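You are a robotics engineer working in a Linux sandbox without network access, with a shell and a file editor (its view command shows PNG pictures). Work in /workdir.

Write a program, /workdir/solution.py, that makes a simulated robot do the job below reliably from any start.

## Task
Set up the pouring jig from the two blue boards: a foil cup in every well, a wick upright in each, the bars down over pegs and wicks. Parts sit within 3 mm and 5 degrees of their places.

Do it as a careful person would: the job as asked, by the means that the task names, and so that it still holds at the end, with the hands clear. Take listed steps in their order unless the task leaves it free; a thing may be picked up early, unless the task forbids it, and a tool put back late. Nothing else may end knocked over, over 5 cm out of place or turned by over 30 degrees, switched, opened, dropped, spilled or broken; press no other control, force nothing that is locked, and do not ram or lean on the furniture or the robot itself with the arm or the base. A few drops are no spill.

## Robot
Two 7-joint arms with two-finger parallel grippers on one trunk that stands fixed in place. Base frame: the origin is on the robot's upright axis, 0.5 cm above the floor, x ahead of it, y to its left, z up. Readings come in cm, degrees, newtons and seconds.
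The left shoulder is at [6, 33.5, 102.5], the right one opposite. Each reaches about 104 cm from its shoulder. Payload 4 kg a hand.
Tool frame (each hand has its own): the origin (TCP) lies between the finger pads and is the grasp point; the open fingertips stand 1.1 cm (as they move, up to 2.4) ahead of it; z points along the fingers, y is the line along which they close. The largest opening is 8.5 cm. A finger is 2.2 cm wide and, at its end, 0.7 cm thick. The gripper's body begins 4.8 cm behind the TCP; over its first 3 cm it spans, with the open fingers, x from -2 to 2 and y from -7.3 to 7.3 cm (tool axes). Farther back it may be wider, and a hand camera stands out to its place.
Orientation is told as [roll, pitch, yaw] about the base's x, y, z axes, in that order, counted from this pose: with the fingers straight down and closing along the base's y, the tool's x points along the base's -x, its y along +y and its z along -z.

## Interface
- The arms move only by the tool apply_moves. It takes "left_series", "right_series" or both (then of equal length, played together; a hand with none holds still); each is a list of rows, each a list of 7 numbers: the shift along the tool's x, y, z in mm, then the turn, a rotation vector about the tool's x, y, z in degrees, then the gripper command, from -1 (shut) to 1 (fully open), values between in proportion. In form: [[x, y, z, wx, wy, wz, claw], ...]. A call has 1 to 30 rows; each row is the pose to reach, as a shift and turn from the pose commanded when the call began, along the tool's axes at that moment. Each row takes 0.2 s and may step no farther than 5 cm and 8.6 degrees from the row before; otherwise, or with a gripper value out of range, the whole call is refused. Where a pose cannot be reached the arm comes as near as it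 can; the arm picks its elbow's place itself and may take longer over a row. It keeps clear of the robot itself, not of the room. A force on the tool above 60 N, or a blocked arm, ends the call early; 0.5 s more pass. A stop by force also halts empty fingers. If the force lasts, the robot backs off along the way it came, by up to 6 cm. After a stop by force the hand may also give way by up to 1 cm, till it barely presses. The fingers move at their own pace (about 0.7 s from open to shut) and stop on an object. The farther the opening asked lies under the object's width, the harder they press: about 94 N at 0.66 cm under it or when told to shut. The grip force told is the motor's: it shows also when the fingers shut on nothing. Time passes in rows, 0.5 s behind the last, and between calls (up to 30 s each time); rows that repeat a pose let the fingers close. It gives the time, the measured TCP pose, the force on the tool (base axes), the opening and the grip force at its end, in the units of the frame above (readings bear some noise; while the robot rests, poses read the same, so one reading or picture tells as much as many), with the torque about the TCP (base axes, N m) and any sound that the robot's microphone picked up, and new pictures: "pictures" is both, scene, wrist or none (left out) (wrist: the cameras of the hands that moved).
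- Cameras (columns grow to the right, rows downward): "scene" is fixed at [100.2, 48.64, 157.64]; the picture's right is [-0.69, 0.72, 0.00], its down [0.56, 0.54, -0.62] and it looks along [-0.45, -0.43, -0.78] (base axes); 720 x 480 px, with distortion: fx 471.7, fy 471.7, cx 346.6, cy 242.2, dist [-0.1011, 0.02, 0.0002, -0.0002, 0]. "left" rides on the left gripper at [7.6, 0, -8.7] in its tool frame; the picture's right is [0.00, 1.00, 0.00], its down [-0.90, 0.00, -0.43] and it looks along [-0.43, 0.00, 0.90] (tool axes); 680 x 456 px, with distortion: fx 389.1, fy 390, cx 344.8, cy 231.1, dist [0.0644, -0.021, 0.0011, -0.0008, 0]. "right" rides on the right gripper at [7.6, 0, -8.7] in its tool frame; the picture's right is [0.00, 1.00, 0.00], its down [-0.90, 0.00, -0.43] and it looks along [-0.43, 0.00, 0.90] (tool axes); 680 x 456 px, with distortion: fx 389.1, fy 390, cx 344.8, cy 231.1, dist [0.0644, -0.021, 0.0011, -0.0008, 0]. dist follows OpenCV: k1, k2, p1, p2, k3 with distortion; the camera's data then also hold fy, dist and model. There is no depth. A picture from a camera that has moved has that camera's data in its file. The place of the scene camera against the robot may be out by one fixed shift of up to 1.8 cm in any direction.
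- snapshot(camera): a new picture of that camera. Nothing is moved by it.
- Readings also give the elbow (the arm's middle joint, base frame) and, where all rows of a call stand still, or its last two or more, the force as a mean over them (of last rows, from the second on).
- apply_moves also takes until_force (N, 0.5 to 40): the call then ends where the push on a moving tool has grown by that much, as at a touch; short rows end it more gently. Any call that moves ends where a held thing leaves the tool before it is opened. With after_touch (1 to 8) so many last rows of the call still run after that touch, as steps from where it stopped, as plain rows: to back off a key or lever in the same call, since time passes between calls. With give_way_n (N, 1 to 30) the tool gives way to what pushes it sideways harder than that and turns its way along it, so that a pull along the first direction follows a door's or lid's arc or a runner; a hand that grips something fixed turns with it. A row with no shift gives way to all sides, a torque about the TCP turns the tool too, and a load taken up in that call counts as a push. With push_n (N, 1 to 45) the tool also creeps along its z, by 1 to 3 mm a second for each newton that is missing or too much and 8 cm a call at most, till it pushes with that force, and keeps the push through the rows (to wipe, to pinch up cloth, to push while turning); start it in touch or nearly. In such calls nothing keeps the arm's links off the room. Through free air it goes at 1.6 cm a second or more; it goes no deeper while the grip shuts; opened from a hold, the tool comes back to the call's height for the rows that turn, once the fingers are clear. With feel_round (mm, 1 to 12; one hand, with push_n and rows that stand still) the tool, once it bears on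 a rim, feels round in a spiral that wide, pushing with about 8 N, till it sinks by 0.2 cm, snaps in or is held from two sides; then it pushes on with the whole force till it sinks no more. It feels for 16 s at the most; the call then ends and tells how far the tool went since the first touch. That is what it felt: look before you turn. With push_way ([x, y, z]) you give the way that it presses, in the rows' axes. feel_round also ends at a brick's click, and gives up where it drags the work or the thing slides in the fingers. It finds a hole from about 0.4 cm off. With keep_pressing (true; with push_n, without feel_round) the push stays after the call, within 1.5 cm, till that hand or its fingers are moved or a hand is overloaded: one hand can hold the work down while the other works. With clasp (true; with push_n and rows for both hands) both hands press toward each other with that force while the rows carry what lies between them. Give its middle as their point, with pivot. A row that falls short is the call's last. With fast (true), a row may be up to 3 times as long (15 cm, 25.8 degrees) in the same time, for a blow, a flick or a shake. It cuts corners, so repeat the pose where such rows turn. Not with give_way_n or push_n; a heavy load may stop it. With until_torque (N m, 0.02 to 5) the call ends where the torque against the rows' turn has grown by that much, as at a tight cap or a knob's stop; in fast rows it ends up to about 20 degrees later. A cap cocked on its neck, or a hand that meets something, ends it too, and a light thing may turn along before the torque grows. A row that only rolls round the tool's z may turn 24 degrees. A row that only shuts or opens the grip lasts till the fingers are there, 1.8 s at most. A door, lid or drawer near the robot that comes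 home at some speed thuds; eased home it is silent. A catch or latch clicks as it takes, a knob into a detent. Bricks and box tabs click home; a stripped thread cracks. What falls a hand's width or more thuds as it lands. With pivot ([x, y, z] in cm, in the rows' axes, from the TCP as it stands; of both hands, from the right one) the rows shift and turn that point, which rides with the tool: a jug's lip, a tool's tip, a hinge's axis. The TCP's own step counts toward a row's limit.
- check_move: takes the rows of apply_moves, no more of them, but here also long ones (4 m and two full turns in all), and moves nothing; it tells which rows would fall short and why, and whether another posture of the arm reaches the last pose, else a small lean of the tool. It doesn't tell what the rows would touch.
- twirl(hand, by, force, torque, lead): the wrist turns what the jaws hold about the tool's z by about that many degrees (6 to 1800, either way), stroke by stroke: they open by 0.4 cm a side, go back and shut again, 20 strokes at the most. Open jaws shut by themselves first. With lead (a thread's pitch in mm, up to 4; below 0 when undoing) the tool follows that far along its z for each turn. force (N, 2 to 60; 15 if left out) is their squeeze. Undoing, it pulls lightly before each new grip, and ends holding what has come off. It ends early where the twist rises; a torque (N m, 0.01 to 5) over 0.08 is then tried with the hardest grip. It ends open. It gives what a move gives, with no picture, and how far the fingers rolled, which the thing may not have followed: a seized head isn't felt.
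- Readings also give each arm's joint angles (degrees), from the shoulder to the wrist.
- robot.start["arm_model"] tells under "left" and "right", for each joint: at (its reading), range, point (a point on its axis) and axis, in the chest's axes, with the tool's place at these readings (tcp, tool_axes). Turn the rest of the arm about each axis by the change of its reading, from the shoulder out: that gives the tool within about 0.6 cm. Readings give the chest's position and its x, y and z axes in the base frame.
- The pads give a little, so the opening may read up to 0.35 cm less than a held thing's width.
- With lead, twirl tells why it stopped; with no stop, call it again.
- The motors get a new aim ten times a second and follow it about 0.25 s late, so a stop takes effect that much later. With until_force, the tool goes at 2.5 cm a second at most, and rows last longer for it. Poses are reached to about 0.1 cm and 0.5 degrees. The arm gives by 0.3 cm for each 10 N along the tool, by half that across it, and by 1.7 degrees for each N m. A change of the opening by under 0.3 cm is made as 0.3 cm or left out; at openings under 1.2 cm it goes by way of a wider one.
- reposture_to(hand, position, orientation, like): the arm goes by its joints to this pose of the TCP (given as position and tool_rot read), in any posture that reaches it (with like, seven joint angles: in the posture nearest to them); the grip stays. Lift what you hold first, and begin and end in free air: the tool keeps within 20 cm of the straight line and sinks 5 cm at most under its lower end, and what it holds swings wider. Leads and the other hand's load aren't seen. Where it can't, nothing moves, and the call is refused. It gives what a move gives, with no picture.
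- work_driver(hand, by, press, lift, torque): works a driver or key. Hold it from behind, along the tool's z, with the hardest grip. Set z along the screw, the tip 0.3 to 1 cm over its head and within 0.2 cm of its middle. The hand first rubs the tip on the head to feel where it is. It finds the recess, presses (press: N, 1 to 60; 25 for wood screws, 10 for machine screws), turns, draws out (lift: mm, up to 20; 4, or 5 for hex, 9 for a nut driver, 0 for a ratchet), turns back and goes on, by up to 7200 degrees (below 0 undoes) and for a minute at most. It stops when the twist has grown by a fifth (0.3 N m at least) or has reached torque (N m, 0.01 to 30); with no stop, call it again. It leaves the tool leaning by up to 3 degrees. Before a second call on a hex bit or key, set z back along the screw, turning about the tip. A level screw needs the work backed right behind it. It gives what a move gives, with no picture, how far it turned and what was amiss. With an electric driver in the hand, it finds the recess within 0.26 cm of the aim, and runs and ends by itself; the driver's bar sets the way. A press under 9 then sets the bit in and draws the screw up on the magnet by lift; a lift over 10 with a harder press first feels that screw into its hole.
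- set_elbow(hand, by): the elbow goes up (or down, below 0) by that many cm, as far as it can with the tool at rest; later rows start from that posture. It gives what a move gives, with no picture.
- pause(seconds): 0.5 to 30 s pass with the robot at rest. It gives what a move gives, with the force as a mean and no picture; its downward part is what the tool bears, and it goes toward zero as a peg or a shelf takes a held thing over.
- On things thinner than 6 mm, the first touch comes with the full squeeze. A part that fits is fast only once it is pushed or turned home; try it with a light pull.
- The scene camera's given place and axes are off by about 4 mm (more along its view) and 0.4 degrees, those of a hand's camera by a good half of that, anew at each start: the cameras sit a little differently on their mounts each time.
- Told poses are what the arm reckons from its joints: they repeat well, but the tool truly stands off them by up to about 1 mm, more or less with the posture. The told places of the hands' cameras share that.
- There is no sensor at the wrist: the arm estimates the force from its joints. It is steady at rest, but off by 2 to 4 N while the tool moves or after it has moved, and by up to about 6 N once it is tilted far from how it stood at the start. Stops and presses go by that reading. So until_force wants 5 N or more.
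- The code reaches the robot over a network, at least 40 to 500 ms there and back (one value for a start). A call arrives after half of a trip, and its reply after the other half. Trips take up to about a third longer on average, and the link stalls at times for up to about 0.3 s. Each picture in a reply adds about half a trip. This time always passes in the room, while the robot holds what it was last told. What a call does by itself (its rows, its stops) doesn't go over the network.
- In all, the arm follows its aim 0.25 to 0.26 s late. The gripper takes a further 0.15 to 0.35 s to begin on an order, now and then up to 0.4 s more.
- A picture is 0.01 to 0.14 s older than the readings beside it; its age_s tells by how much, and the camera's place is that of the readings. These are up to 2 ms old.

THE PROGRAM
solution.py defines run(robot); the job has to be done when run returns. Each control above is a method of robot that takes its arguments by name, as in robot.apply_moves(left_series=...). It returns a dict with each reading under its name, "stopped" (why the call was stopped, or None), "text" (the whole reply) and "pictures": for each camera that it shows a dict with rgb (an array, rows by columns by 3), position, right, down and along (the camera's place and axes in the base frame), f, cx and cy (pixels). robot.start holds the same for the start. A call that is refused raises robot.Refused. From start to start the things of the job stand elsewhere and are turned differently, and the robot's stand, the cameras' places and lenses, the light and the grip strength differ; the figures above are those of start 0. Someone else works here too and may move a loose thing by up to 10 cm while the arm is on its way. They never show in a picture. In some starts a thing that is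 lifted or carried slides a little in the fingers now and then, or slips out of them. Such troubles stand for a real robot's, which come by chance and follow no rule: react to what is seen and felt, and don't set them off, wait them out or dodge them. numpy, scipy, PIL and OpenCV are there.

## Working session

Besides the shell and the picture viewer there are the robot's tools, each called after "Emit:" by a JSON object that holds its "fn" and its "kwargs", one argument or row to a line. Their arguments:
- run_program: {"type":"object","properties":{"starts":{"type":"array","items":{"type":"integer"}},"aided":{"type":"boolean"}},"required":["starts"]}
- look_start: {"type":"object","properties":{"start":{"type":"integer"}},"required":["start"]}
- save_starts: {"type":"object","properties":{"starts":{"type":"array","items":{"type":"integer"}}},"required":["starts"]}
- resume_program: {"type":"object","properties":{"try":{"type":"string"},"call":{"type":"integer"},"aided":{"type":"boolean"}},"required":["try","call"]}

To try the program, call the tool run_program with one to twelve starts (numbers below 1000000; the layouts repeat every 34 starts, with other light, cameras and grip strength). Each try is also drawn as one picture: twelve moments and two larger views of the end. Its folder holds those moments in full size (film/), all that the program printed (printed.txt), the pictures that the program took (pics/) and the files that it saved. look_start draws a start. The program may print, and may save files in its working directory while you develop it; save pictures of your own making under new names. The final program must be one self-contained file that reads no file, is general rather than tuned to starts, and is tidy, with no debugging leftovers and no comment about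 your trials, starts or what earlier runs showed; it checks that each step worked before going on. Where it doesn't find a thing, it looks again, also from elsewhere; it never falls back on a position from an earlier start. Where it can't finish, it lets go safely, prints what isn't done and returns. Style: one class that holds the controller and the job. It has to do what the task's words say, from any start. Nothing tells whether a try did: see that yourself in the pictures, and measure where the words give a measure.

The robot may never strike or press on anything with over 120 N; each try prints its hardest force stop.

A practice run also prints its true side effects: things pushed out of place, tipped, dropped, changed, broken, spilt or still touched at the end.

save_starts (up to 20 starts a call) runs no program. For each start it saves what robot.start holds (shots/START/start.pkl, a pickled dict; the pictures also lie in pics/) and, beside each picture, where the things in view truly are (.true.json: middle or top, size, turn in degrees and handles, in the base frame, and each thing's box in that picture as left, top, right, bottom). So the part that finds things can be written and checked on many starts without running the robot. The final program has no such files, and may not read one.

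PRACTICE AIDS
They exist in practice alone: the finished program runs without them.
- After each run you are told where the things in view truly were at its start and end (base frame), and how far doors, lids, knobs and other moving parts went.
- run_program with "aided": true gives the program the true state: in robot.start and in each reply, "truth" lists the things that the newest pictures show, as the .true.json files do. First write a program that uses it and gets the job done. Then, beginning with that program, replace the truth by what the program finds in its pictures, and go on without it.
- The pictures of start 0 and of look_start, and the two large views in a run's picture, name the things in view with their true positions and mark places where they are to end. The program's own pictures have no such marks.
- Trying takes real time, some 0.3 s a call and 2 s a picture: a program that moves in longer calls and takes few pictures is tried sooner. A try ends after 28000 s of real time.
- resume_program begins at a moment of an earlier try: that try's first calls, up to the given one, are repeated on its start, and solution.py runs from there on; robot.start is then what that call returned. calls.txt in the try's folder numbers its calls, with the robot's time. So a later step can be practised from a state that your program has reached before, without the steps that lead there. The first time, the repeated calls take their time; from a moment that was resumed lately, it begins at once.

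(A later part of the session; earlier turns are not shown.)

```bash
cd /workdir && ls && cat src/p6.py
```

```text
base.py
build.py
cal.pkl
d0.pkl
data.py
geo.py
lib.py
meas.py
meas2.py
mont.py
pics
runs
shots
solution.py
src
src_v1
start0
sub.py
t1.py
t10.py
t11.py
t12.py
t13.py
t14.py
t15.py
t16.py
t17.py
t18.py
t19.py
t2.py
t20.py
t21.py
t22.py
t23.py
t3.py
t4.py
t5.py
t6.py
t7.py
t8.py
t9.py
tm.pkl
truth.py
v
v.png


class JigSetter:
    """The controller and the job. One arm works at a time; a step that did not work raises RuntimeError."""

    def __init__(self, robot):
        self.robot, self.state = robot, robot.start
        self.arms = {hand: self.new_arm(hand) for hand in HANDS}
        self.arm = self.arms["left"]
        self.table = TABLE_GUESS
        self.board = {}
        self.loose = {kind.name: [] for kind in KINDS}
        self.seated = {kind.name: {} for kind in KINDS}
        self.astray = []                # wicks that stand off the middle of their cups
        self.failed = []                # grasps that came to nothing
        self.held = None

    def new_arm(self, hand):
        """What is kept of an arm: its orders, its camera, and the jig's pose as that camera sees it."""
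        picture, (position, axes) = self.robot.snapshot(camera=hand)["pictures"][hand], self.pose(hand)
        own = np.stack([picture[k] for k in ("right", "down", "along")], 1)
        camera = Record(told=((picture["position"] - position) @ axes, axes.T @ own), mount=np.zeros(6), grey=0.0)
        return Record(hand=hand, aim=(position, axes), opening=WIDE_OPEN, camera=camera, jig=None)

    # ------------------------------------------------------------ moving

    def reading(self, name, hand=None):
        return self.state[f"{hand or self.arm.hand}_{name}"]

    def pose(self, hand=None):
        turned = Rotation.from_euler("xyz", self.reading("tool_rot", hand), degrees=True).as_matrix()
        return np.array(self.reading("position", hand), float), turned @ np.diag([-1.0, 1.0, -1.0])

    def arrived(self):
        (position, axes), (aim, aim_axes) = self.pose(), self.arm.aim
        return np.linalg.norm(position - aim) < 0.2 and np.linalg.norm(axes - aim_axes) < 0.025

    def send(self, poses, **options):
        position, axes = self.arm.aim
        rows = [[*(10 * (p - position) @ axes), *Rotation.from_matrix(axes.T @ a).as_rotvec(degrees=True),
                 2 * self.arm.opening / WIDE_OPEN - 1] for p, a in poses]
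        self.state = self.robot.apply_moves(**{self.arm.hand + "_series": np.array(rows).tolist()}, **options)
        self.arm.aim = self.pose() if self.state["stopped"] else poses[-1]

    def follow(self, poses, **options):
        """Runs the hand through these poses, one a row; tells whether it got to the last."""
        for first in range(0, len(poses), 21):
            self.send(poses[first:first + 21], **options)
            if not self.arrived():
                self.send([self.arm.aim] * 2)
            if self.state["stopped"] or not self.arrived():
                self.arm.aim = self.pose()
                return False
        return True

    def path(self, *legs):
        """The rows from the present pose through these legs (pose, cm a row), with one more to settle."""
        poses = [self.arm.aim]
        for pose, pace in legs:
            poses += path_between(self.arm.hand, poses[-1], pose, pace)
        return poses[1:] + poses[-1:]

    def raised(self, pose):
        """The pose, lifted till the hand and what it holds are over the pegs."""
        floor = self.table + SAFE_HEIGHT + (self.held.kind.hang if self.held else 0.0)
        return shifted(pose, UP * max(floor - lowest(pose, 2.0), 0.0))

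    def travel(self, pose):
        """Goes to a pose, or right over it, without ever coming below the safe height."""
        for _ in range(2):
            there = self.follow([self.raised(p) for p in self.path((self.raised(pose), 3.0 if self.held else 4.0))])
            self.check_hold()
            if there:
                return
        raise RuntimeError(f"the {self.arm.hand} hand did not get where it was sent")

    def rise(self):
        for _ in range(2):
            if self.follow(self.path((self.raised(self.arm.aim), 1.2))):
                return

    def grip(self, opening):
        self.arm.opening = opening
        self.follow([self.arm.aim])

    def park(self):
        shoulder = SHOULDER[self.arm.hand]
        azimuth = 40 * np.sign(shoulder[1])
        self.travel((shoulder + turn(UP, azimuth) @ [50, 0, 6], tool_axes(azimuth, 5)))

    def use(self, hand):
        """Makes that arm the one at work, with the other out of its way."""
        if hand != self.arm.hand:
            self.park()
            self.arm = self.arms[hand]
        if self.arm.jig is not None:
            self.table = self.arm.jig[2]

    # ------------------------------------------------------------ looking

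    def picture(self):
        picture = self.robot.snapshot(camera=self.arm.hand)["pictures"][self.arm.hand]
        return make_view(picture, self.reading("gripper_width"), self.arm.camera)

    def look(self, middle, stations):
        """Pictures of a place from stations (aim outward, aim to the left, distance, tilts, spin)."""
        self.arm.opening = self.arm.opening if self.held else WIDE_OPEN
        middle, views = np.array([*middle[:2], self.table + 1.5]), []
        outward = turn(UP, heading(middle - SHOULDER[self.arm.hand]))
        for ahead, aside, *station in stations:
            pose = view_pose(self.arm.hand, middle + outward @ [ahead, aside, 0], *station)
            if pose is not None:
                with suppress(RuntimeError):
                    self.travel(pose)
                views.append(self.picture())
        if not views:
            raise RuntimeError(f"a place is too far for the {self.arm.hand} camera")
        return views

    def find_jig(self, views):
        """Searches these views for the jig, then looks at it from right above."""
        pose = search_jig(views, self.table, (66, 0), (30, 45))
        if pose is not None:
            views = self.look(pose, [(-3, 0, 30, 0, 0, 0), (-3, 0, 28, 12, 15, 0)])
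            pose = search_jig(views[:1], self.table, pose, (24, 24))
        if pose is None:
            raise RuntimeError("the jig is not in sight")
        return pose, views

    def get_bearings(self):
        """Finds the table, the jig and the boards, and learns how each camera truly sits."""
        over = {}
        for hand in HANDS:
            self.use(hand)
            over[hand] = self.look([62, 0.8 * SHOULDER[hand][1]], [(0, 0, 44, 0, 0, 0)])
        for hand in reversed(HANDS):
            self.use(hand)
            pose, views = self.find_jig(over["left"] + over["right"])
            self.arm.jig = calibrate(views + self.look(pose, CALIBRATION_STATIONS), pose, self.arm.camera)
            if self.arm.jig is None:
                raise RuntimeError("the pictures of the jig do not agree")
            self.table = self.arm.jig[2]
        views = [mounted(view, self.arms[hand].camera.mount) for hand in HANDS for view in over[hand]]
        for hand in HANDS:
            self.board[hand] = search_board(views, self.table, (64, SHOULDER[hand][1]), (32, 45), BOARD_HALF[hand])
            if self.board[hand] is None:
                raise RuntimeError("a blue board is not in sight")

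    def track_jig(self, views):
        """Brings the jig's pose up to date; where it has been moved, finds it anew and tells so."""
        before = self.arm.jig
        pose, found = fit_jig(views, before)
        moved = not found
        if moved:
            pose, views = self.find_jig(self.look(before, [(-3, 0, 40, 0, 0, 0)]))
            pose, found = fit_jig(views, np.r_[pose[:2], before[2], pose[3]], (0.8, 0.5, 0.25))
            pose[3] = before[3] + wrap(pose[3] - before[3], 180)
        if not found:
            raise RuntimeError("the jig is not in sight")
        self.arm.jig = pose
        return moved

    def seat(self, kind, index):
        """A part of that kind as it is to end up."""
        return thing_at(placed(self.arm.jig, [*kind.seats[index], kind.level]), turn(UP, self.arm.jig[3] + 90))

    def empty(self, kind):
        return [index for index in range(len(kind.seats)) if index not in self.seated[kind.name]]

    def inspect(self):
        """Looks at the jig from all sides, and notes which seats hold a part that sits right."""
        views = self.look(self.arm.jig, JIG_STATIONS)
        if self.track_jig(views):
            views = self.look(self.arm.jig, JIG_STATIONS)
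        self.astray = []
        for kind in reversed(KINDS):
            for index in range(len(kind.seats)):
                self.check_seat(kind, index, views)
        return views

    def check_seat(self, kind, index, views):
        """Notes and tells whether a part sits right in that seat. One view alone gives a rough check."""
        seat, rough = self.seat(kind, index), len(views) == 1
        covered = kind is WICK and index // 2 in self.seated["bar"]
        if kind is WICK and not rough:
            part = fit_tip(views, seat) if covered else search_cup_floor(views, seat)
        else:
            part = kind.fit(views, seat)
        print("sits", kind.name, index, len(views), np.round(part.middle - seat.middle, 2), round(tilt_of(part.axis), 1), round(part.score, 2))  # DEBUG
        self.seated[kind.name].pop(index, None)
        if part.score > (0.25 if rough else 0.45):
            if distance(part, seat) < kind.slack + 0.1 * (rough or covered) and tilt_of(part.axis) < 5 + 5 * rough:
                self.seated[kind.name][index] = part
            elif kind is WICK:
                self.astray.append(thing_at(part.middle, part.axes))
        return index in self.seated[kind.name]

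    def survey(self, kind, views):
        """Finds the loose parts on and round the board and the jig; looks farther where some are missing."""
        board, jig = self.board[kind.hand], self.arm.jig
        views = views + self.look(board, BOARD_STATIONS)
        for wider in (False, True):
            if wider:
                views = views + self.look(board, WIDE_STATIONS)
            found = kind.search(views, self.table, (board + jig) / 2, np.abs(board - jig)[:2] / 2 + 22 + 8 * wider)
            self.loose[kind.name] = [
                part for part in best_apart(found + self.astray * (kind is WICK), 0.0, 0.9)
                if min(gaps(part.middle[None], solid)[0] for solid in self.furniture()[1:]) < 11 + 7 * wider
                and all(distance(part, other) > 1.2 for other in self.seated[kind.name].values())]
            print("survey", kind.name, [(np.round(p.middle, 1).tolist(), round(tilt_of(p.axis)), round(float(p.score), 2)) for p in self.loose[kind.name]])  # DEBUG
            if sum(part.score > 0.75 for part in self.loose[kind.name]) >= len(self.empty(kind)):
                break
        if kind is WICK:
            self.loose["bar"] = search_bars(views, self.table, board, (24, 24))

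    # ------------------------------------------------------------ choosing grasps

    def furniture(self):
        """The table, the jig and the two boards."""
        jig = self.arm.jig
        return [block(jig[:3] - 10 * UP, np.eye(3), (200, 200, 10)), slab(jig, JIG_HALF, JIG_TOP)] + [
            slab(np.r_[pose[:2], self.table, pose[3]], BOARD_HALF[side], BOARD_TOP) for side, pose in self.board.items()]

    def obstacles(self, but):
        """The pegs, and all parts but one."""
        solids = [tube(peg, UP, 0.0, (0.25, PEG_TOP)) for peg in placed(self.arm.jig, PEGS * [1, 1, 0])]
        for kind in KINDS:
            for part in self.loose[kind.name] + list(self.seated[kind.name].values()):
                if part is not but:
                    solids += kind.solids(part)
        return solids

    def failures_at(self, point):
        return [axes for position, axes in self.failed if np.linalg.norm((point - position)[:2]) < 2.5]

    def doubt(self, pose):
        """What it costs to try a grasp again that is like one that failed."""
        return sum(2.0 * max(1 - np.linalg.norm(pose[1] - axes), 0) for axes in self.failures_at(pose[0]))

    def best_pose(self, hand, kind, part, grip, opening, solids):
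        return cheapest(hand, [(self.doubt(pose), pose) for pose in grip_poses(kind, part, grip)], opening, solids)

    def plan_transfer(self, hand, kind, part, goal):
        """The best poses in which to take a part and to set it down at goal, or None."""
        solids, plans = self.furniture() + self.obstacles(part), []
        for grip in kind.grips:
            take_cost, take = self.best_pose(hand, kind, part, grip, kind.opening, solids)
            put_cost, put = self.best_pose(hand, kind, goal, grip, kind.release, solids)
            plans.append((grip[0] + take_cost + put_cost, (take, put)))
        return least(plans)[1]

    def plan_seating(self, kind, part, seat):
        """The pose, near the present one, that brings the held part from where it is into its seat."""
        turns = [seat.axes @ turn(UP, azimuth) @ part.axes.T for azimuth in kind.azimuths]
        options = [(10 * np.linalg.norm(rotation - np.eye(3)),
                    carried(self.pose(), part.middle, rotation, seat.middle + kind.drop * UP)) for rotation in turns]
        pose = cheapest(self.arm.hand, options, kind.release, self.furniture() + self.obstacles(None), 0.25)[1]
        if pose is None:
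            raise RuntimeError(f"the {kind.name} cannot be seated as it is held")
        return pose

    def free_spots(self, but):
        """Places on the right board that are far from all else."""
        board = np.r_[self.board["right"][:2], self.table, self.board["right"][3]]
        spots = placed(board, level_grid([0, 0, BOARD_TOP], BOARD_HALF["right"] - 3, 0.5).reshape(-1, 3))
        room = np.min([gaps(spots + 1.5 * UP, solid) for solid in self.obstacles(but)], 0)
        return peaks(room, spots, min(4.0, room.max() - 0.1), 5.0, 4)

    def plan_righting(self, wick):
        """Poses in which to take a lying wick and stand it up, or else to lay it down handier; or None."""
        hand, solids = self.arm.hand, self.furniture() + self.obstacles(wick)
        spots, foot, plans = self.free_spots(wick), foot_of(wick), []
        for lean in np.r_[np.arange(20, 150, 7.5), -np.arange(20, 150, 7.5)]:
            options = [(cost + self.doubt(pose), pose) for cost, pose in crossing_poses(wick, lean)]
            if tilt_of(-options[0][1][1][:, 2]) > 62:
                continue
            take_cost, take = cheapest(hand, options, WICK.opening, solids + wick_solids(wick)[1:])
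            if take is None:
                continue
            take = sunk(take, solids[:4])
            upright = wick.axes.T @ take[1]
            options = []
            for spot, azimuth in product(spots, range(0, 360, 15)):
                for slant in (0, 10, 20):
                    rotation = turn(UP, azimuth) @ turn(upright[:, 1], -slant * np.sign(lean)) @ wick.axes.T
                    goal = spot + UP * (0.15 + TAB_RADIUS * np.sin(np.radians(slant)))
                    options.append(((slant / 20) ** 2 + (abs(lean) - slant) / 30, carried(take, foot, rotation, goal)))
                rotation = turn(UP, azimuth) @ turn(unit(np.cross(UP, wick.axis)), LYING_TILT - tilt_of(wick.axis))
                awry = abs(wrap(heading(-rotation @ wick.axis) - heading(spot - SHOULDER[hand])))
                options.append((5 + awry / 30, carried(take, wick.middle, rotation, spot + 0.7 * UP)))
            put_cost, put = cheapest(hand, options, WICK.release, solids)
            plans.append((take_cost + put_cost, (take, put)))
        print("righting", round(least(plans)[0], 1), [(round(tilt_of(-p[1][:, 2])), round(twist_of(hand, p))) for p in least(plans)[1] or []])  # DEBUG
        return least(plans)[1]

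    # ------------------------------------------------------------ taking and placing

    def measure(self, kind, part):
        """Brings a part's place up to date from close by."""
        views = self.look(part.middle, CLOSE_STATIONS)
        found = kind.search(views, self.table, part.middle, (kind.span, kind.span))
        if not lies(kind, part):
            found += best_apart([kind.fit(views, part)], 0.45 if kind is WICK else 0.75, 0.0)
        found = [p for p in found if distance(p, part) < 1.5]
        if not found:
            raise RuntimeError(f"a {kind.name} is not where it was seen")
        vars(part).update(vars(max(found, key=lambda p: p.score - distance(p, part) / 3)))

    def approach(self, kind, part, pose):
        """Goes over a part and makes sure that it is still there."""
        self.travel(pose)
        again = kind.fit([self.picture()], part)
        print("approach", kind.name, np.round(part.middle, 2), round(part.score, 2), np.round(again.middle - part.middle, 2), round(again.score, 2), round(tilt_of(-pose[1][:, 2])))  # DEBUG
        if again.score < 0.35 or distance(again, part) > 1.0:
            raise RuntimeError(f"a {kind.name} has been moved")

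    def take(self, kind, part, pose):
        """Goes down round a part, grips it and lifts it."""
        closing = pose[1][:, 1]
        near = shifted(pose, 1.5 * (UP - closing[2] * closing))
        self.grip(kind.opening)
        self.follow(self.path((self.raised(near), 1.0), (near, 0.5), (pose, 0.3)), until_force=8)
        if np.linalg.norm(self.pose()[0] - pose[0]) > 0.3:
            raise RuntimeError(f"something is in the way beside a {kind.name}")
        self.close_on(kind)
        self.held = Record(kind=kind, taken=self.pose())
        self.rise()
        self.check_hold()

    def close_on(self, kind):
        """Grips a part. On a foil cup the fingers come in by tiny steps, only till they feel it."""
        if kind is not CUP:
            return self.grip(max(kind.width - 0.6, 0.0))
        for opening in (3.84, 3.79, 3.74, 3.69, 3.64):
            if self.arm.opening < opening + 0.35:
                self.grip(opening + 0.4)
            self.grip(opening)
            if self.reading("grip_force") > FELT:
                return
        raise RuntimeError("the fingers found no cup")

    def check_hold(self):
        if self.held:
            kind = self.held.kind
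            if "left the" in (self.state["stopped"] or "") or not 0.4 < self.reading("gripper_width") / kind.width < 2:
                self.held = None
                raise RuntimeError(f"the {kind.name} is not in the fingers")

    def put(self, pose):
        """Lowers what is held to that pose, lets go and rises clear."""
        kind, near = self.held.kind, shifted(pose, 0.7 * UP)
        self.travel(pose)
        if self.follow(self.path((near, kind.pace)), until_force=kind.push) or self.pose()[0][2] < near[0][2] + 0.5:
            self.follow(self.path((pose, 0.2)) + [pose], until_force=7)
        self.check_hold()
        print("put", kind.name, np.round(self.pose()[0] - pose[0], 2), self.reading("wrist_force"))  # DEBUG
        if self.pose()[0][2] > near[0][2] + 0.2:
            raise RuntimeError(f"a {kind.name} caught on something on its way down")
        self.held = None
        self.grip(kind.release)
        self.rise()

    def fetch(self, kind, part, plan):
        """Takes a part as plan() says and carries it over the pose that this gives for setting it down.

        Gives that pose, or None where there is no plan.
        """
        self.failed.append((part.middle, np.zeros((3, 3))))
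        self.measure(kind, part)
        poses = plan()
        if poses is None:
            return None
        self.failed[-1] = part.middle, poses[0][1]
        self.approach(kind, part, poses[0])
        self.take(kind, part, poses[0])
        self.travel(poses[1])
        return poses[1]

    def transfer(self, kind, part, index):
        """Brings a part to that seat; tells whether a way to do so was found."""
        if not self.fetch(kind, part, lambda: self.plan_transfer(self.arm.hand, kind, part, self.seat(kind, index))):
            return False
        self.loose[kind.name] = [p for p in self.loose[kind.name] if p is not part]
        self.seated[kind.name] = {i: p for i, p in self.seated[kind.name].items() if p is not part}
        view, over = self.picture(), self.pose()
        print("held", kind.name, np.round(riding(part, self.held.taken, over).middle, 2).tolist(), np.round(riding(part, self.held.taken, over).axes, 4).tolist())  # DEBUG
        part = slid(kind, view, between_pads(riding(part, self.held.taken, over), over))
        print("slid", np.round(part.middle, 2), round(tilt_of(part.axis), 1), round(part.score, 2))  # DEBUG
        if part.score < 0.5:
            self.held = self.held if self.reading("grip_force") > FELT else None
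            raise RuntimeError(f"the {kind.name} is not in the fingers as it was taken")
        self.track_jig([view])
        self.put(self.plan_seating(kind, riding(between_pads(part, over), over, self.pose()), self.seat(kind, index)))
        self.grip(WIDE_OPEN)
        if not self.check_seat(kind, index, [self.picture()]):
            raise RuntimeError(f"a {kind.name} does not seem to sit right")
        self.failed.pop()
        return True

    def stand_up(self, wick):
        """Stands a lying wick up on the board, if need be after laying it down handier; tells whether it stands."""
        for _ in range(3):
            pose = self.fetch(WICK, wick, lambda: self.plan_righting(wick))
            if pose is None:
                break
            after = riding(wick, self.held.taken, pose)
            self.put(pose)
            self.failed.pop()
            vars(wick).update(vars(wick_on(foot_of(after), UP if tilt_of(after.axis) < 30 else after.axis, 1.0)))
            if not lies(WICK, wick):
                return True
        return False

    def let_go(self):
        """Puts back what the hand still holds, and leaves it open over the pegs."""
        if not self.held and self.arm.opening < WIDE_OPEN:
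            self.grip(self.arm.opening + 0.4)
        self.rise()
        if self.held:
            with suppress(RuntimeError):
                self.travel(self.held.taken)
                self.put(shifted(self.held.taken, 0.1 * UP))
        if self.held:
            kind, self.held = self.held.kind, None
            self.grip(kind.release)
        self.rise()

    # ------------------------------------------------------------ the job

    def serve(self, kind, index):
        """Fills a seat with the handiest part; tells whether there was one that this arm can bring there.

        For a seat that the arm on the parts' side cannot reach, the other arm may also take a seated part.
        """
        seat, jig = self.seat(kind, index), self.furniture()[1]
        reaches = {hand: self.plan_transfer(hand, kind, seat, seat) for hand in {kind.hand, self.arm.hand}}
        if not reaches[self.arm.hand]:
            return False

        def bother(part):
            return (len(self.failures_at(part.middle)) + lies(kind, part) + 30 * max(0.78 - part.score, 0)
                    - 5 * (gaps(part.middle[None] - 2.5 * UP, jig)[0] < 0.5) + min(distance(part, seat), 5) - part.score / 2)
        spare = [] if reaches[kind.hand] else list(self.seated[kind.name].values())
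        return any((not lies(kind, part) or self.stand_up(part)) and self.transfer(kind, part, index)
                   for part in sorted(self.loose[kind.name], key=bother) + spare if len(self.failures_at(part.middle)) < 5)

    def fill(self, kind):
        """Serves the empty seats: first where a loose part is near, then from far to near. Tells if all were."""
        def order(index):
            seat = self.seat(kind, index)
            return (min([distance(part, seat) for part in self.loose[kind.name]] + [4.0]),
                    -np.linalg.norm(seat.middle - SHOULDER[self.arm.hand]))
        return all([self.serve(kind, index) for index in sorted(self.empty(kind), key=order)])

    def work(self):
        """Inspects the jig and fills its lowest unfinished layer, over and over, till all is seen to sit right."""
        most, setbacks, helping = 0, 0, False
        while setbacks < 7:
            try:
                views = self.inspect()
                kind = next((kind for kind in KINDS if self.empty(kind)), None)
                if kind is None:
                    return
                count = sum(len(seats) for seats in self.seated.values())
                most, setbacks = max(most, count), 0 if count > most else setbacks
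                if (self.arm.hand == kind.hand) == helping:
                    self.use(HANDS[self.arm.hand == "left"])
                    views = self.inspect()
                self.survey(kind, views)
                helping = not self.fill(kind) and not helping
            except RuntimeError as mishap:
                print(f"Looking again: {mishap}.")
                self.let_go()
            setbacks += 1

    def run(self):
        try:
            self.get_bearings()
            self.work()
        except (RuntimeError, self.robot.Refused) as trouble:
            print(f"Giving up: {trouble}.")
            self.let_go()
        self.park()
        for kind in KINDS:
            if self.empty(kind):
                print(f"Not done: {len(self.empty(kind))} of the {len(kind.seats)} {kind.name}s are not in place.")


def run(robot):
    JigSetter(robot).run()
```

```bash
cd /workdir && cat src/p5.py && cat lib.py sub.py build.py t11.py t16.py t19.py
```

```text
# ---------------------------------------------------------------- planning the hand's poses

def tool_axes(azimuth, lean):
    """Fingers that lean toward that azimuth, with the camera on top (underneath for a lean below 0)."""
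    return turn(UP, azimuth) @ turn([0, -1, 0], lean) @ DOWN


def twist_of(hand, pose):
    """How far the hand is turned from having its camera on the side away from the shoulder."""
    m = pose[1] @ DOWN
    return wrap(heading([m[0, 0] + m[1, 1], m[1, 0] - m[0, 1]]) - heading(pose[0] - SHOULDER[hand]))


def strain(hand, pose, leeway=0.0):
    """How awkward a pose is for the arm; infinite where it is out of reach."""
    wrist = pose[0] - WRIST_BACK * pose[1][:, 2] - SHOULDER[hand]
    far, twist = np.linalg.norm(wrist), abs(twist_of(hand, pose))
    if not 28 < far < WRIST_FAR + leeway or twist > 135 + 4 * leeway:
        return np.inf
    droop = np.degrees(np.arccos((FOREARM ** 2 + far ** 2 - UPPER_ARM ** 2) / (2 * FOREARM * far)))
    forearm = turn(UP, heading(wrist)) @ turn([0, 1, 0], tilt_of(wrist) + droop)
    fingers = forearm.T @ pose[1][:, 2]
    if tilt_of(fingers) > 108 + 2 * leeway:
        return np.inf
    return 0.6 * (twist / 135) ** 2 + 0.12 * max(far - 69, 0) + 2.0 * max(0.4 - fingers[0], 0)


def view_pose(hand, point, distance, out, side, spin):
    """The pose from which the camera sees a point, tilted outward and sideways about as asked."""
    options = []
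    for extra in np.arange(-20.0, 60.0, 2.5):
        camera = (turn(UP, heading(point - SHOULDER[hand])) @ turn([0, -1, 0], out + extra)
                  @ turn([1, 0, 0], side) @ turn(UP, spin))
        axes = camera @ tool_axes(0, CAMERA_TILT)
        pose = point + distance * camera[:, 2] - axes @ CAMERA_AT, axes
        options.append((strain(hand, pose) + abs(extra) / 25, pose))
    return least(options)[1]


@cache
def hand_points(opening):
    """Points on the hand's surface in the tool frame, and the margin that each stands for."""
    boxes = [(box, 1.5) for box in HAND_BOXES]
    for (x, y0, y1, z0, z1), step in zip(finger_boxes(opening), (0.3, 0.5, 1.0, 1.5)):
        boxes += [((-x, x, side * y0, side * y1, z0, z1), step) for side in (-1, 1)]
    points, margins = [], []
    for box, step in boxes:
        ends = np.reshape(box, (3, 2))
        grid = np.array(list(product(*(np.linspace(a, b, int(abs(b - a) / step) + 2) for a, b in ends))))
        grid = grid[np.isclose(grid[..., None], ends).any((1, 2))]
        points.append(grid)
        margins.append(np.full(len(grid), 0.6 * (step - 0.3)))
    return np.concatenate(points), np.concatenate(margins)


def block(middle, axes, half):
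    return Record(middle=middle, axes=axes, half=np.array(half), radius=None)


def tube(middle, axis, radius, half):
    """A ring of that radius about an axis; half holds its half width and half height."""
    return Record(middle=middle, axes=swing(axis), half=np.array(half), radius=radius)


def slab(pose, half, top):
    return block(pose[:3], turn(UP, pose[3]), [*half, top])


def cup_solids(cup):
    return [tube(cup.middle, cup.axis, CUP_RADIUS - 0.06, (0.06, CUP_HEIGHT / 2))]


def wick_solids(wick):
    return [tube(wick.middle, wick.axis, 0.0, (0.15, WICK_LENGTH / 2)), tube(foot_of(wick), wick.axis, 0.0, (TAB_RADIUS, 0.1))]


def bar_solids(bar):
    return [block(bar.middle - 0.4 * UP, bar.axes, BAR_HALF + [0, 0, 0.4])]


def gaps(points, solid):
    local = np.abs((points - solid.middle) @ solid.axes)
    if solid.radius is not None:
        local = np.stack([np.abs(np.hypot(local[:, 0], local[:, 1]) - solid.radius), local[:, 2]], 1)
    beyond = local - solid.half
    return np.linalg.norm(np.maximum(beyond, 0), axis=1) + np.minimum(beyond.max(1), 0)


def crowding(pose, opening, solids, leeway):
    """What the narrow gaps round the hand cost; infinite where the hand would touch."""
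    points, margins = hand_points(opening)
    points = pose[0] + points @ pose[1].T
    low = points[:, 2] < points[:, 2].min() + SAFE_HEIGHT
    room = np.array([(gaps(points[low], solid) - margins[low]).min() for solid in solids])
    return np.inf if room.min() < 0.02 - leeway else 5.0 * (np.maximum(0.6 - room, 0) ** 2).sum()


def least(options):
    """The cheapest of options (cost, what); what is None where all cost infinitely much."""
    return min([(np.inf, None)] + options, key=lambda option: option[0])


def cheapest(hand, options, opening, solids, leeway=0.0):
    """Of options (cost, pose), the one that costs least with the arm's strain and the crowding added."""
    best = np.inf, None
    for cost, pose in sorted(((cost + strain(hand, pose, 3 * leeway), pose) for cost, pose in options), key=lambda o: o[0]):
        if cost >= best[0]:
            break
        best = least([best, (cost + crowding(pose, opening, solids, leeway), pose)])
    return best


def lowest(pose, opening):
    points, margins = hand_points(opening)
    return pose[0][2] + (points @ pose[1][2] - margins).min()


def sunk(pose, surfaces):
    """The pose lowered till the shut fingers just touch a surface, if that takes under 4 mm."""
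    points = pose[0] + hand_points(0.0)[0] @ pose[1].T
    depths = [d for d in np.arange(0.0, 0.4, 0.02) if min(gaps(points - d * UP, s).min() for s in surfaces) < 0.02]
    return shifted(pose, -min(depths, default=0.0) * UP)


def tips_at(point, axes, opening):
    """The pose with the middle of the finger tips at that point."""
    return point - axes[:, 2] * tip_ahead(opening), axes


def shifted(pose, shift):
    return pose[0] + shift, pose[1]


def carried(pose, point, rotation, goal):
    """The pose after a point that rides with the hand has been turned about and brought to goal."""
    return goal + rotation @ (pose[0] - point), rotation @ pose[1]


def riding(part, before, after):
    """A held part after the hand has gone from one pose to another."""
    return thing_at(*carried((part.middle, part.axes), before[0], after[1] @ before[1].T, after[0]))


def between_pads(part, pose):
    """A held part as the pads centre and align it: with its y along theirs."""
    closing = pose[1][:, 1]
    way = unit(np.cross(closing, part.axis))
    return thing_at(part.middle - closing * ((part.middle - pose[0]) @ closing),
                    np.stack([way, closing, np.cross(way, closing)], 1), part.score)


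def slid(kind, view, part):
    """A held part as that view shows it, wherever it may have slid or turned to between the pads."""
    way, closing, _ = part.axes.T
    fits = [kind.fit([view], thing_at(part.middle + shift * way, turn(closing, pitch) @ part.axes), held=True)
            for shift, pitch in product(np.linspace(-1.6, 1.6, 11), kind.pitches)]
    return max(fits, key=lambda f: f.score - distance(f, part) / 15 - min(1.3 * np.linalg.norm(f.axis - part.axis), 0.27),
               default=part)


def path_between(hand, start, end, pace):
    """Poses a row apart, on which the wrist never winds past its stop and level things stay level."""
    spin = (twist_of(hand, end) - twist_of(hand, start)
            + wrap(heading(end[0] - SHOULDER[hand]) - heading(start[0] - SHOULDER[hand])))
    rest = Rotation.from_matrix(start[1].T @ turn(UP, -spin) @ end[1]).as_rotvec(degrees=True)
    count = int(max(np.linalg.norm(end[0] - start[0]) / pace, (abs(spin) + np.linalg.norm(rest)) / 8.2)) + 1
    return [(start[0] + part * (end[0] - start[0]), turn(UP, part * spin) @ start[1] @ turn(rest, part))
            for part in np.arange(1, count + 1) / count]


def grip_poses(kind, thing, grip):
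    """The poses, all round a thing, in which the hand holds it with that grip."""
    _, lean, ahead, height = grip
    return [tips_at(thing.middle + thing.axes @ turn(UP, azimuth) @ [ahead, 0, height],
                    thing.axes @ tool_axes(azimuth, lean), kind.width) for azimuth in kind.azimuths]


def crossing_poses(wick, lean):
    """Options (cost, pose) for pinching a lying wick with the fingers at that angle to its stem."""
    options = []
    for roll, along, depth in product((0, -8, 8, -16, 16), np.arange(1.0, 3.3, 0.3), (0.6, 0.3, 0.22, 0.15)):
        axes = wick.axes @ tool_axes(heading(wick.axis) + roll + 180 * (lean < 0), lean)
        through = unit(axes[:, 2] - (axes[:, 2] @ wick.axis) * wick.axis)
        corner = 1.1 * np.clip(axes[:, 0] @ through / 0.3, -1, 1) * axes[:, 0]
        options.append((abs(roll) / 12 + 0.08 / depth ** 2 + 2 * max(along - 2.6, 0),
                        tips_at(foot_of(wick) + along * wick.axis + depth * through - corner, axes, 0.0)))
    return options


# How each kind of part is found and held. A grip is (cost, lean, and the finger tips' place from
# the part's middle: ahead and up). Level is the height of a seated part's middle.
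CUP = Record(name="cup", hand="left", search=search_cups, fit=fit_cup, solids=cup_solids,
             width=3.85, opening=4.6, release=4.3, hang=1.0, azimuths=range(0, 360, 10),
             grips=[(abs(lean - 20) / 15, lean, 0.0, 1.1 * np.sin(np.radians(lean)) - 0.25) for lean in (10, 20, 30, 40)],
             seats=WELLS[:, :2], level=WELL_FLOOR + CUP_HEIGHT / 2, drop=0.12, slack=0.28, span=5.0, pitches=range(-24, 25, 12), pace=0.5, push=8)
WICK = Record(name="wick", hand="right", search=search_wicks, fit=fit_wick, solids=wick_solids,
              width=0.2, opening=1.3, release=1.3, hang=2.6, azimuths=range(0, 360, 15),
              grips=[(abs(lean - 10) / 20, lean, 0.0, 0.6 + lean / 200) for lean in (0, 10, 20, 30, 38, 46)],
              seats=WELLS[:, :2], level=CUP_FLOOR + WICK_LENGTH / 2, drop=0.03, slack=0.2, span=3.0, pitches=(), pace=0.5, push=8)
BAR = Record(name="bar", hand="right", search=search_bars, fit=fit_bar, solids=bar_solids,
             width=1.8, opening=2.6, release=2.6, hang=0.6, azimuths=(0, 180),
             grips=[(abs(lean - 20) / 20 - ahead / 2, lean, ahead, 1.1 * np.sin(np.radians(lean)) - 0.37)
                    for lean in (10, 20, 30, 38, 46) for ahead in (0.0, -1.5, -3.0)],
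             seats=np.array([(a, 0.0) for a in COLUMNS]), level=WELL_FLOOR + CUP_HEIGHT + BAR_HALF[2], drop=0.15, slack=0.28, span=8.0, pitches=(-8, 0, 8), pace=0.2, push=28)
KINDS = (CUP, WICK, BAR)


def lies(kind, part):
    return kind is WICK and tilt_of(part.axis) > 10
import glob,pickle,time
exec(''.join(open(f).read() for f in sorted(glob.glob('/workdir/src/p[0-9].py'))))
from data import *; from mont import mont
np.set_printoptions(precision=2,suppress=True,linewidth=200)
CAL=pickle.load(open('/workdir/cal.pkl','rb'))
def views_of(s,L,tag,h=HANDS): return [make_view(d['pictures'][d['cam']],8.5,CAL[s][d['cam']]) for d in L if d['tag']==tag and d['cam'] in h]
def bgr(v): return np.ascontiguousarray(v.rgb[...,::-1].astype(np.uint8))
def draw(im,v,P,col=(0,0,255),closed=False,k=1): cv2.polylines(im,[np.round(((project(v,P)+.5)*k-.5)*16).astype(np.int32)],closed,col,1,cv2.LINE_AA,4)
def crop(v,P,r=3.2,n=220,im=None):
    p=project(v,P); k=n/(2*r*scale_at(v,P)); M=np.array([[k,0,n/2-k*p[0]],[0,k,n/2-k*p[1]]])
    return cv2.warpAffine(bgr(v) if im is None else im,M,(n,n),flags=cv2.INTER_CUBIC),M
def dots(im,M,v,P,col=(0,0,255)):
    for p in project(v,np.reshape(P,(-1,3))): cv2.circle(im,tuple(int(round(a)) for a in M@[*p,1]),1,col,-1)
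def grey(a,lo,hi): return cv2.cvtColor(np.clip((a-lo)/(hi-lo)*255,0,255).astype(np.uint8),cv2.COLOR_GRAY2BGR)
import builtins,os
class Log:
    def __init__(s,d):
        s.d=sorted(glob.glob(f'/workdir/runs/*{d}'))[-1]; s.start,s.calls=pickle.load(open(s.d+'/log.pkl','rb')); F=sorted(glob.glob(s.d+'/pics/*.png'),key=lambda f:int(os.path.basename(f).split('_')[0])); s.files=dict(zip(s.shots()[::-1],F[::-1]))
    def reply(s,n):
        d=dict(s.calls[n-1][2]); d['pictures']={c:{**p,'rgb':cv2.imread(s.files[n])[...,::-1].copy()} for c,p in d['pictures'].items()}; return d
    def shots(s,a=0,b=9999): return [i+1 for i,c in enumerate(s.calls) if c[0]=='snapshot' and a<=i+1<=b]
    def state(s,n):
        while n>0 and s.calls[n-1][0]=='snapshot': n-=1
        return s.calls[n-1][2] if n else s.start
    def truth(s,n,name=''): return [t for t in s.calls[n-1][2].get('truth',[]) if name in t['name']]
    def setup(s):
        f=s.d+'/setup.pkl'
        if not os.path.exists(f):
            j=JigSetter(Replay(s,True)); j.get_bearings(); pickle.dump((j.camera,j.jig,j.board),open(f,'wb'))
        s.camera,s.jig,s.board=pickle.load(open(f,'rb')); return s
    def view(s,n):
        (h,p),=s.reply(n)['pictures'].items(); return make_view(p,s.state(n)[h+'_gripper_width'],s.camera[h])
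    def views(s,a,b): return [s.view(n) for n in s.shots(a,b)]
    def seat(s,kind,i,h=None): s.arm=Record(jig=s.jig[h or kind.hand]); return JigSetter.seat(s,kind,i)
class Replay:
    class Refused(Exception): pass
    def __init__(s,L,loose=False): s.L=L; s.start=L.start; s.n=0
    def __getattr__(s,name):
        def f(**k):
            s.n+=1; assert s.L.calls[s.n-1][0]==name,(s.n,name); return s.L.reply(s.n)
        return f
import re,ast
def notes(L,pat=''):
    return [(int(m[1]),m[2]) for m in (re.match(r'\[(\d+)\] (.*)',l) for l in open(L.d+'/notes.txt')) if m and re.match(pat,m[2])]
KIND={k.name:k for k in KINDS}
def helds(L):
    for n,t in notes(L,'held '):
        m=re.match(r'held (\w+) (\[.*?\]) (\[\[.*\]\])',t); yield n,KIND[m[1]],thing_at(np.array(ast.literal_eval(m[2])),np.array(ast.literal_eval(m[3])))
def runs(p): return [os.path.basename(d) for d in sorted(glob.glob(f'/workdir/runs/{p}*'))]
def trace(L,a,b):
    N=notes(L)
    for n in range(a,b+1):
        name,k,d=L.calls[n-1]
        if name=='snapshot': print(n,'pic')
        else:
            h='left' if 'left_series' in k else 'right'; r=k.get(h+'_series',[[0]*7])
            print(n,h[0],len(r),round((r[-1][6]+1)*4.25,2),np.array(d[h+'_position']),np.round(d[h+'_tool_rot']),'F',np.round(d[h+'_wrist_force']),'w',d[h+'_gripper_width'],d[h+'_grip_force'],(d['stopped'] or '')[:60])
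        for m,t in N:
            if m==n and not t.startswith('stop'): print('    ',t[:150])
def pose_at(L,n,h):
    s=L.state(n); return np.array(s[h+'_position'],float), Rotation.from_euler("xyz", s[h+"_tool_rot"], degrees=True).as_matrix()@np.diag([-1.,1,-1])
def hand_at(L,n): return list(L.calls[n-1][2]['pictures'])[0]
def sub(f,*pairs):
    s=open('/workdir/src/'+f+'.py').read()
    for a,b in pairs:
        assert a in s,(f,a); s=s.replace(a,b)
    open('/workdir/src/'+f+'.py','w').write(s)
def put(f,name,text):
    """replace def `name` (function or method) by text"""
    import re
    s=open('/workdir/src/'+f+'.py').read()
    m=re.search(r'^( *)def '+name+r'\(',s,re.M); ind=len(m.group(1))
    e=re.search(r'\n\n+(?= {0,%d}\S)'%ind,s[m.start():])
    end=m.start()+e.start() if e else len(s.rstrip())
    open('/workdir/src/'+f+'.py','w').write(s[:m.start()]+text.strip('\n')+s[end:])
import glob,sys,os
s=''.join(open(f).read() for f in sorted(glob.glob('/workdir/src/p[0-9].py')))
mode=sys.argv[1] if len(sys.argv)>1 else 'dbg'
if mode=='final': s=''.join(l for l in s.splitlines(True) if '# DEBUG' not in l)
else:
    if mode!='dbg': s+=open(f'/workdir/src/{mode}.py').read()
    s+=open('/workdir/src/dbg.py').read().replace('MAIN','JigSetter(_Proxy(robot)).run()' if mode=='dbg' else 'experiment(_Proxy(robot))')
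open('/workdir/solution.py','w').write(s); compile(s,'solution.py','exec'); print(len(s.splitlines()),'lines')
from lib import *
import sys
L=Log(sys.argv[1]).setup()
a=[int(x) for x in sys.argv[2:]]
for i in range(0,len(a),2): trace(L,a[i],a[i+1]); print()
from lib import *
import sys
L=Log(sys.argv[1]).setup(); P=np.array(sys.argv[2].split(','),float); r=float(sys.argv[3])
N=[n for a in sys.argv[4:] for n in (L.shots(*map(int,a.split('-'))) if '-' in a else [int(a)])]
I=[]
for n in N:
    im=crop(L.view(n),P,r,300)[0]; cv2.putText(im,str(n),(3,14),0,.5,(0,0,255),1); I.append(im)
while len(I)%min(4,len(I)): I.append(I[0]*0)
cv2.imwrite('v.png',np.vstack([np.hstack(I[i:i+4]) for i in range(0,len(I),4)]))
from lib import *
import sys
# history of things near a point
L=Log(sys.argv[1]); P=np.array(sys.argv[2].split(','),float); r=float(sys.argv[3]); a,b=int(sys.argv[5]),int(sys.argv[6]); seen=set()
for n in range(a,b+1):
    for t in L.truth(n,sys.argv[4]):
        k=(tuple(t['centre']),t['yaw'],t['tilt'])
        if np.linalg.norm(t['centre'][:2]-P[:2])<r and k not in seen: seen.add(k); print(n,k,end='; ')
print()
```

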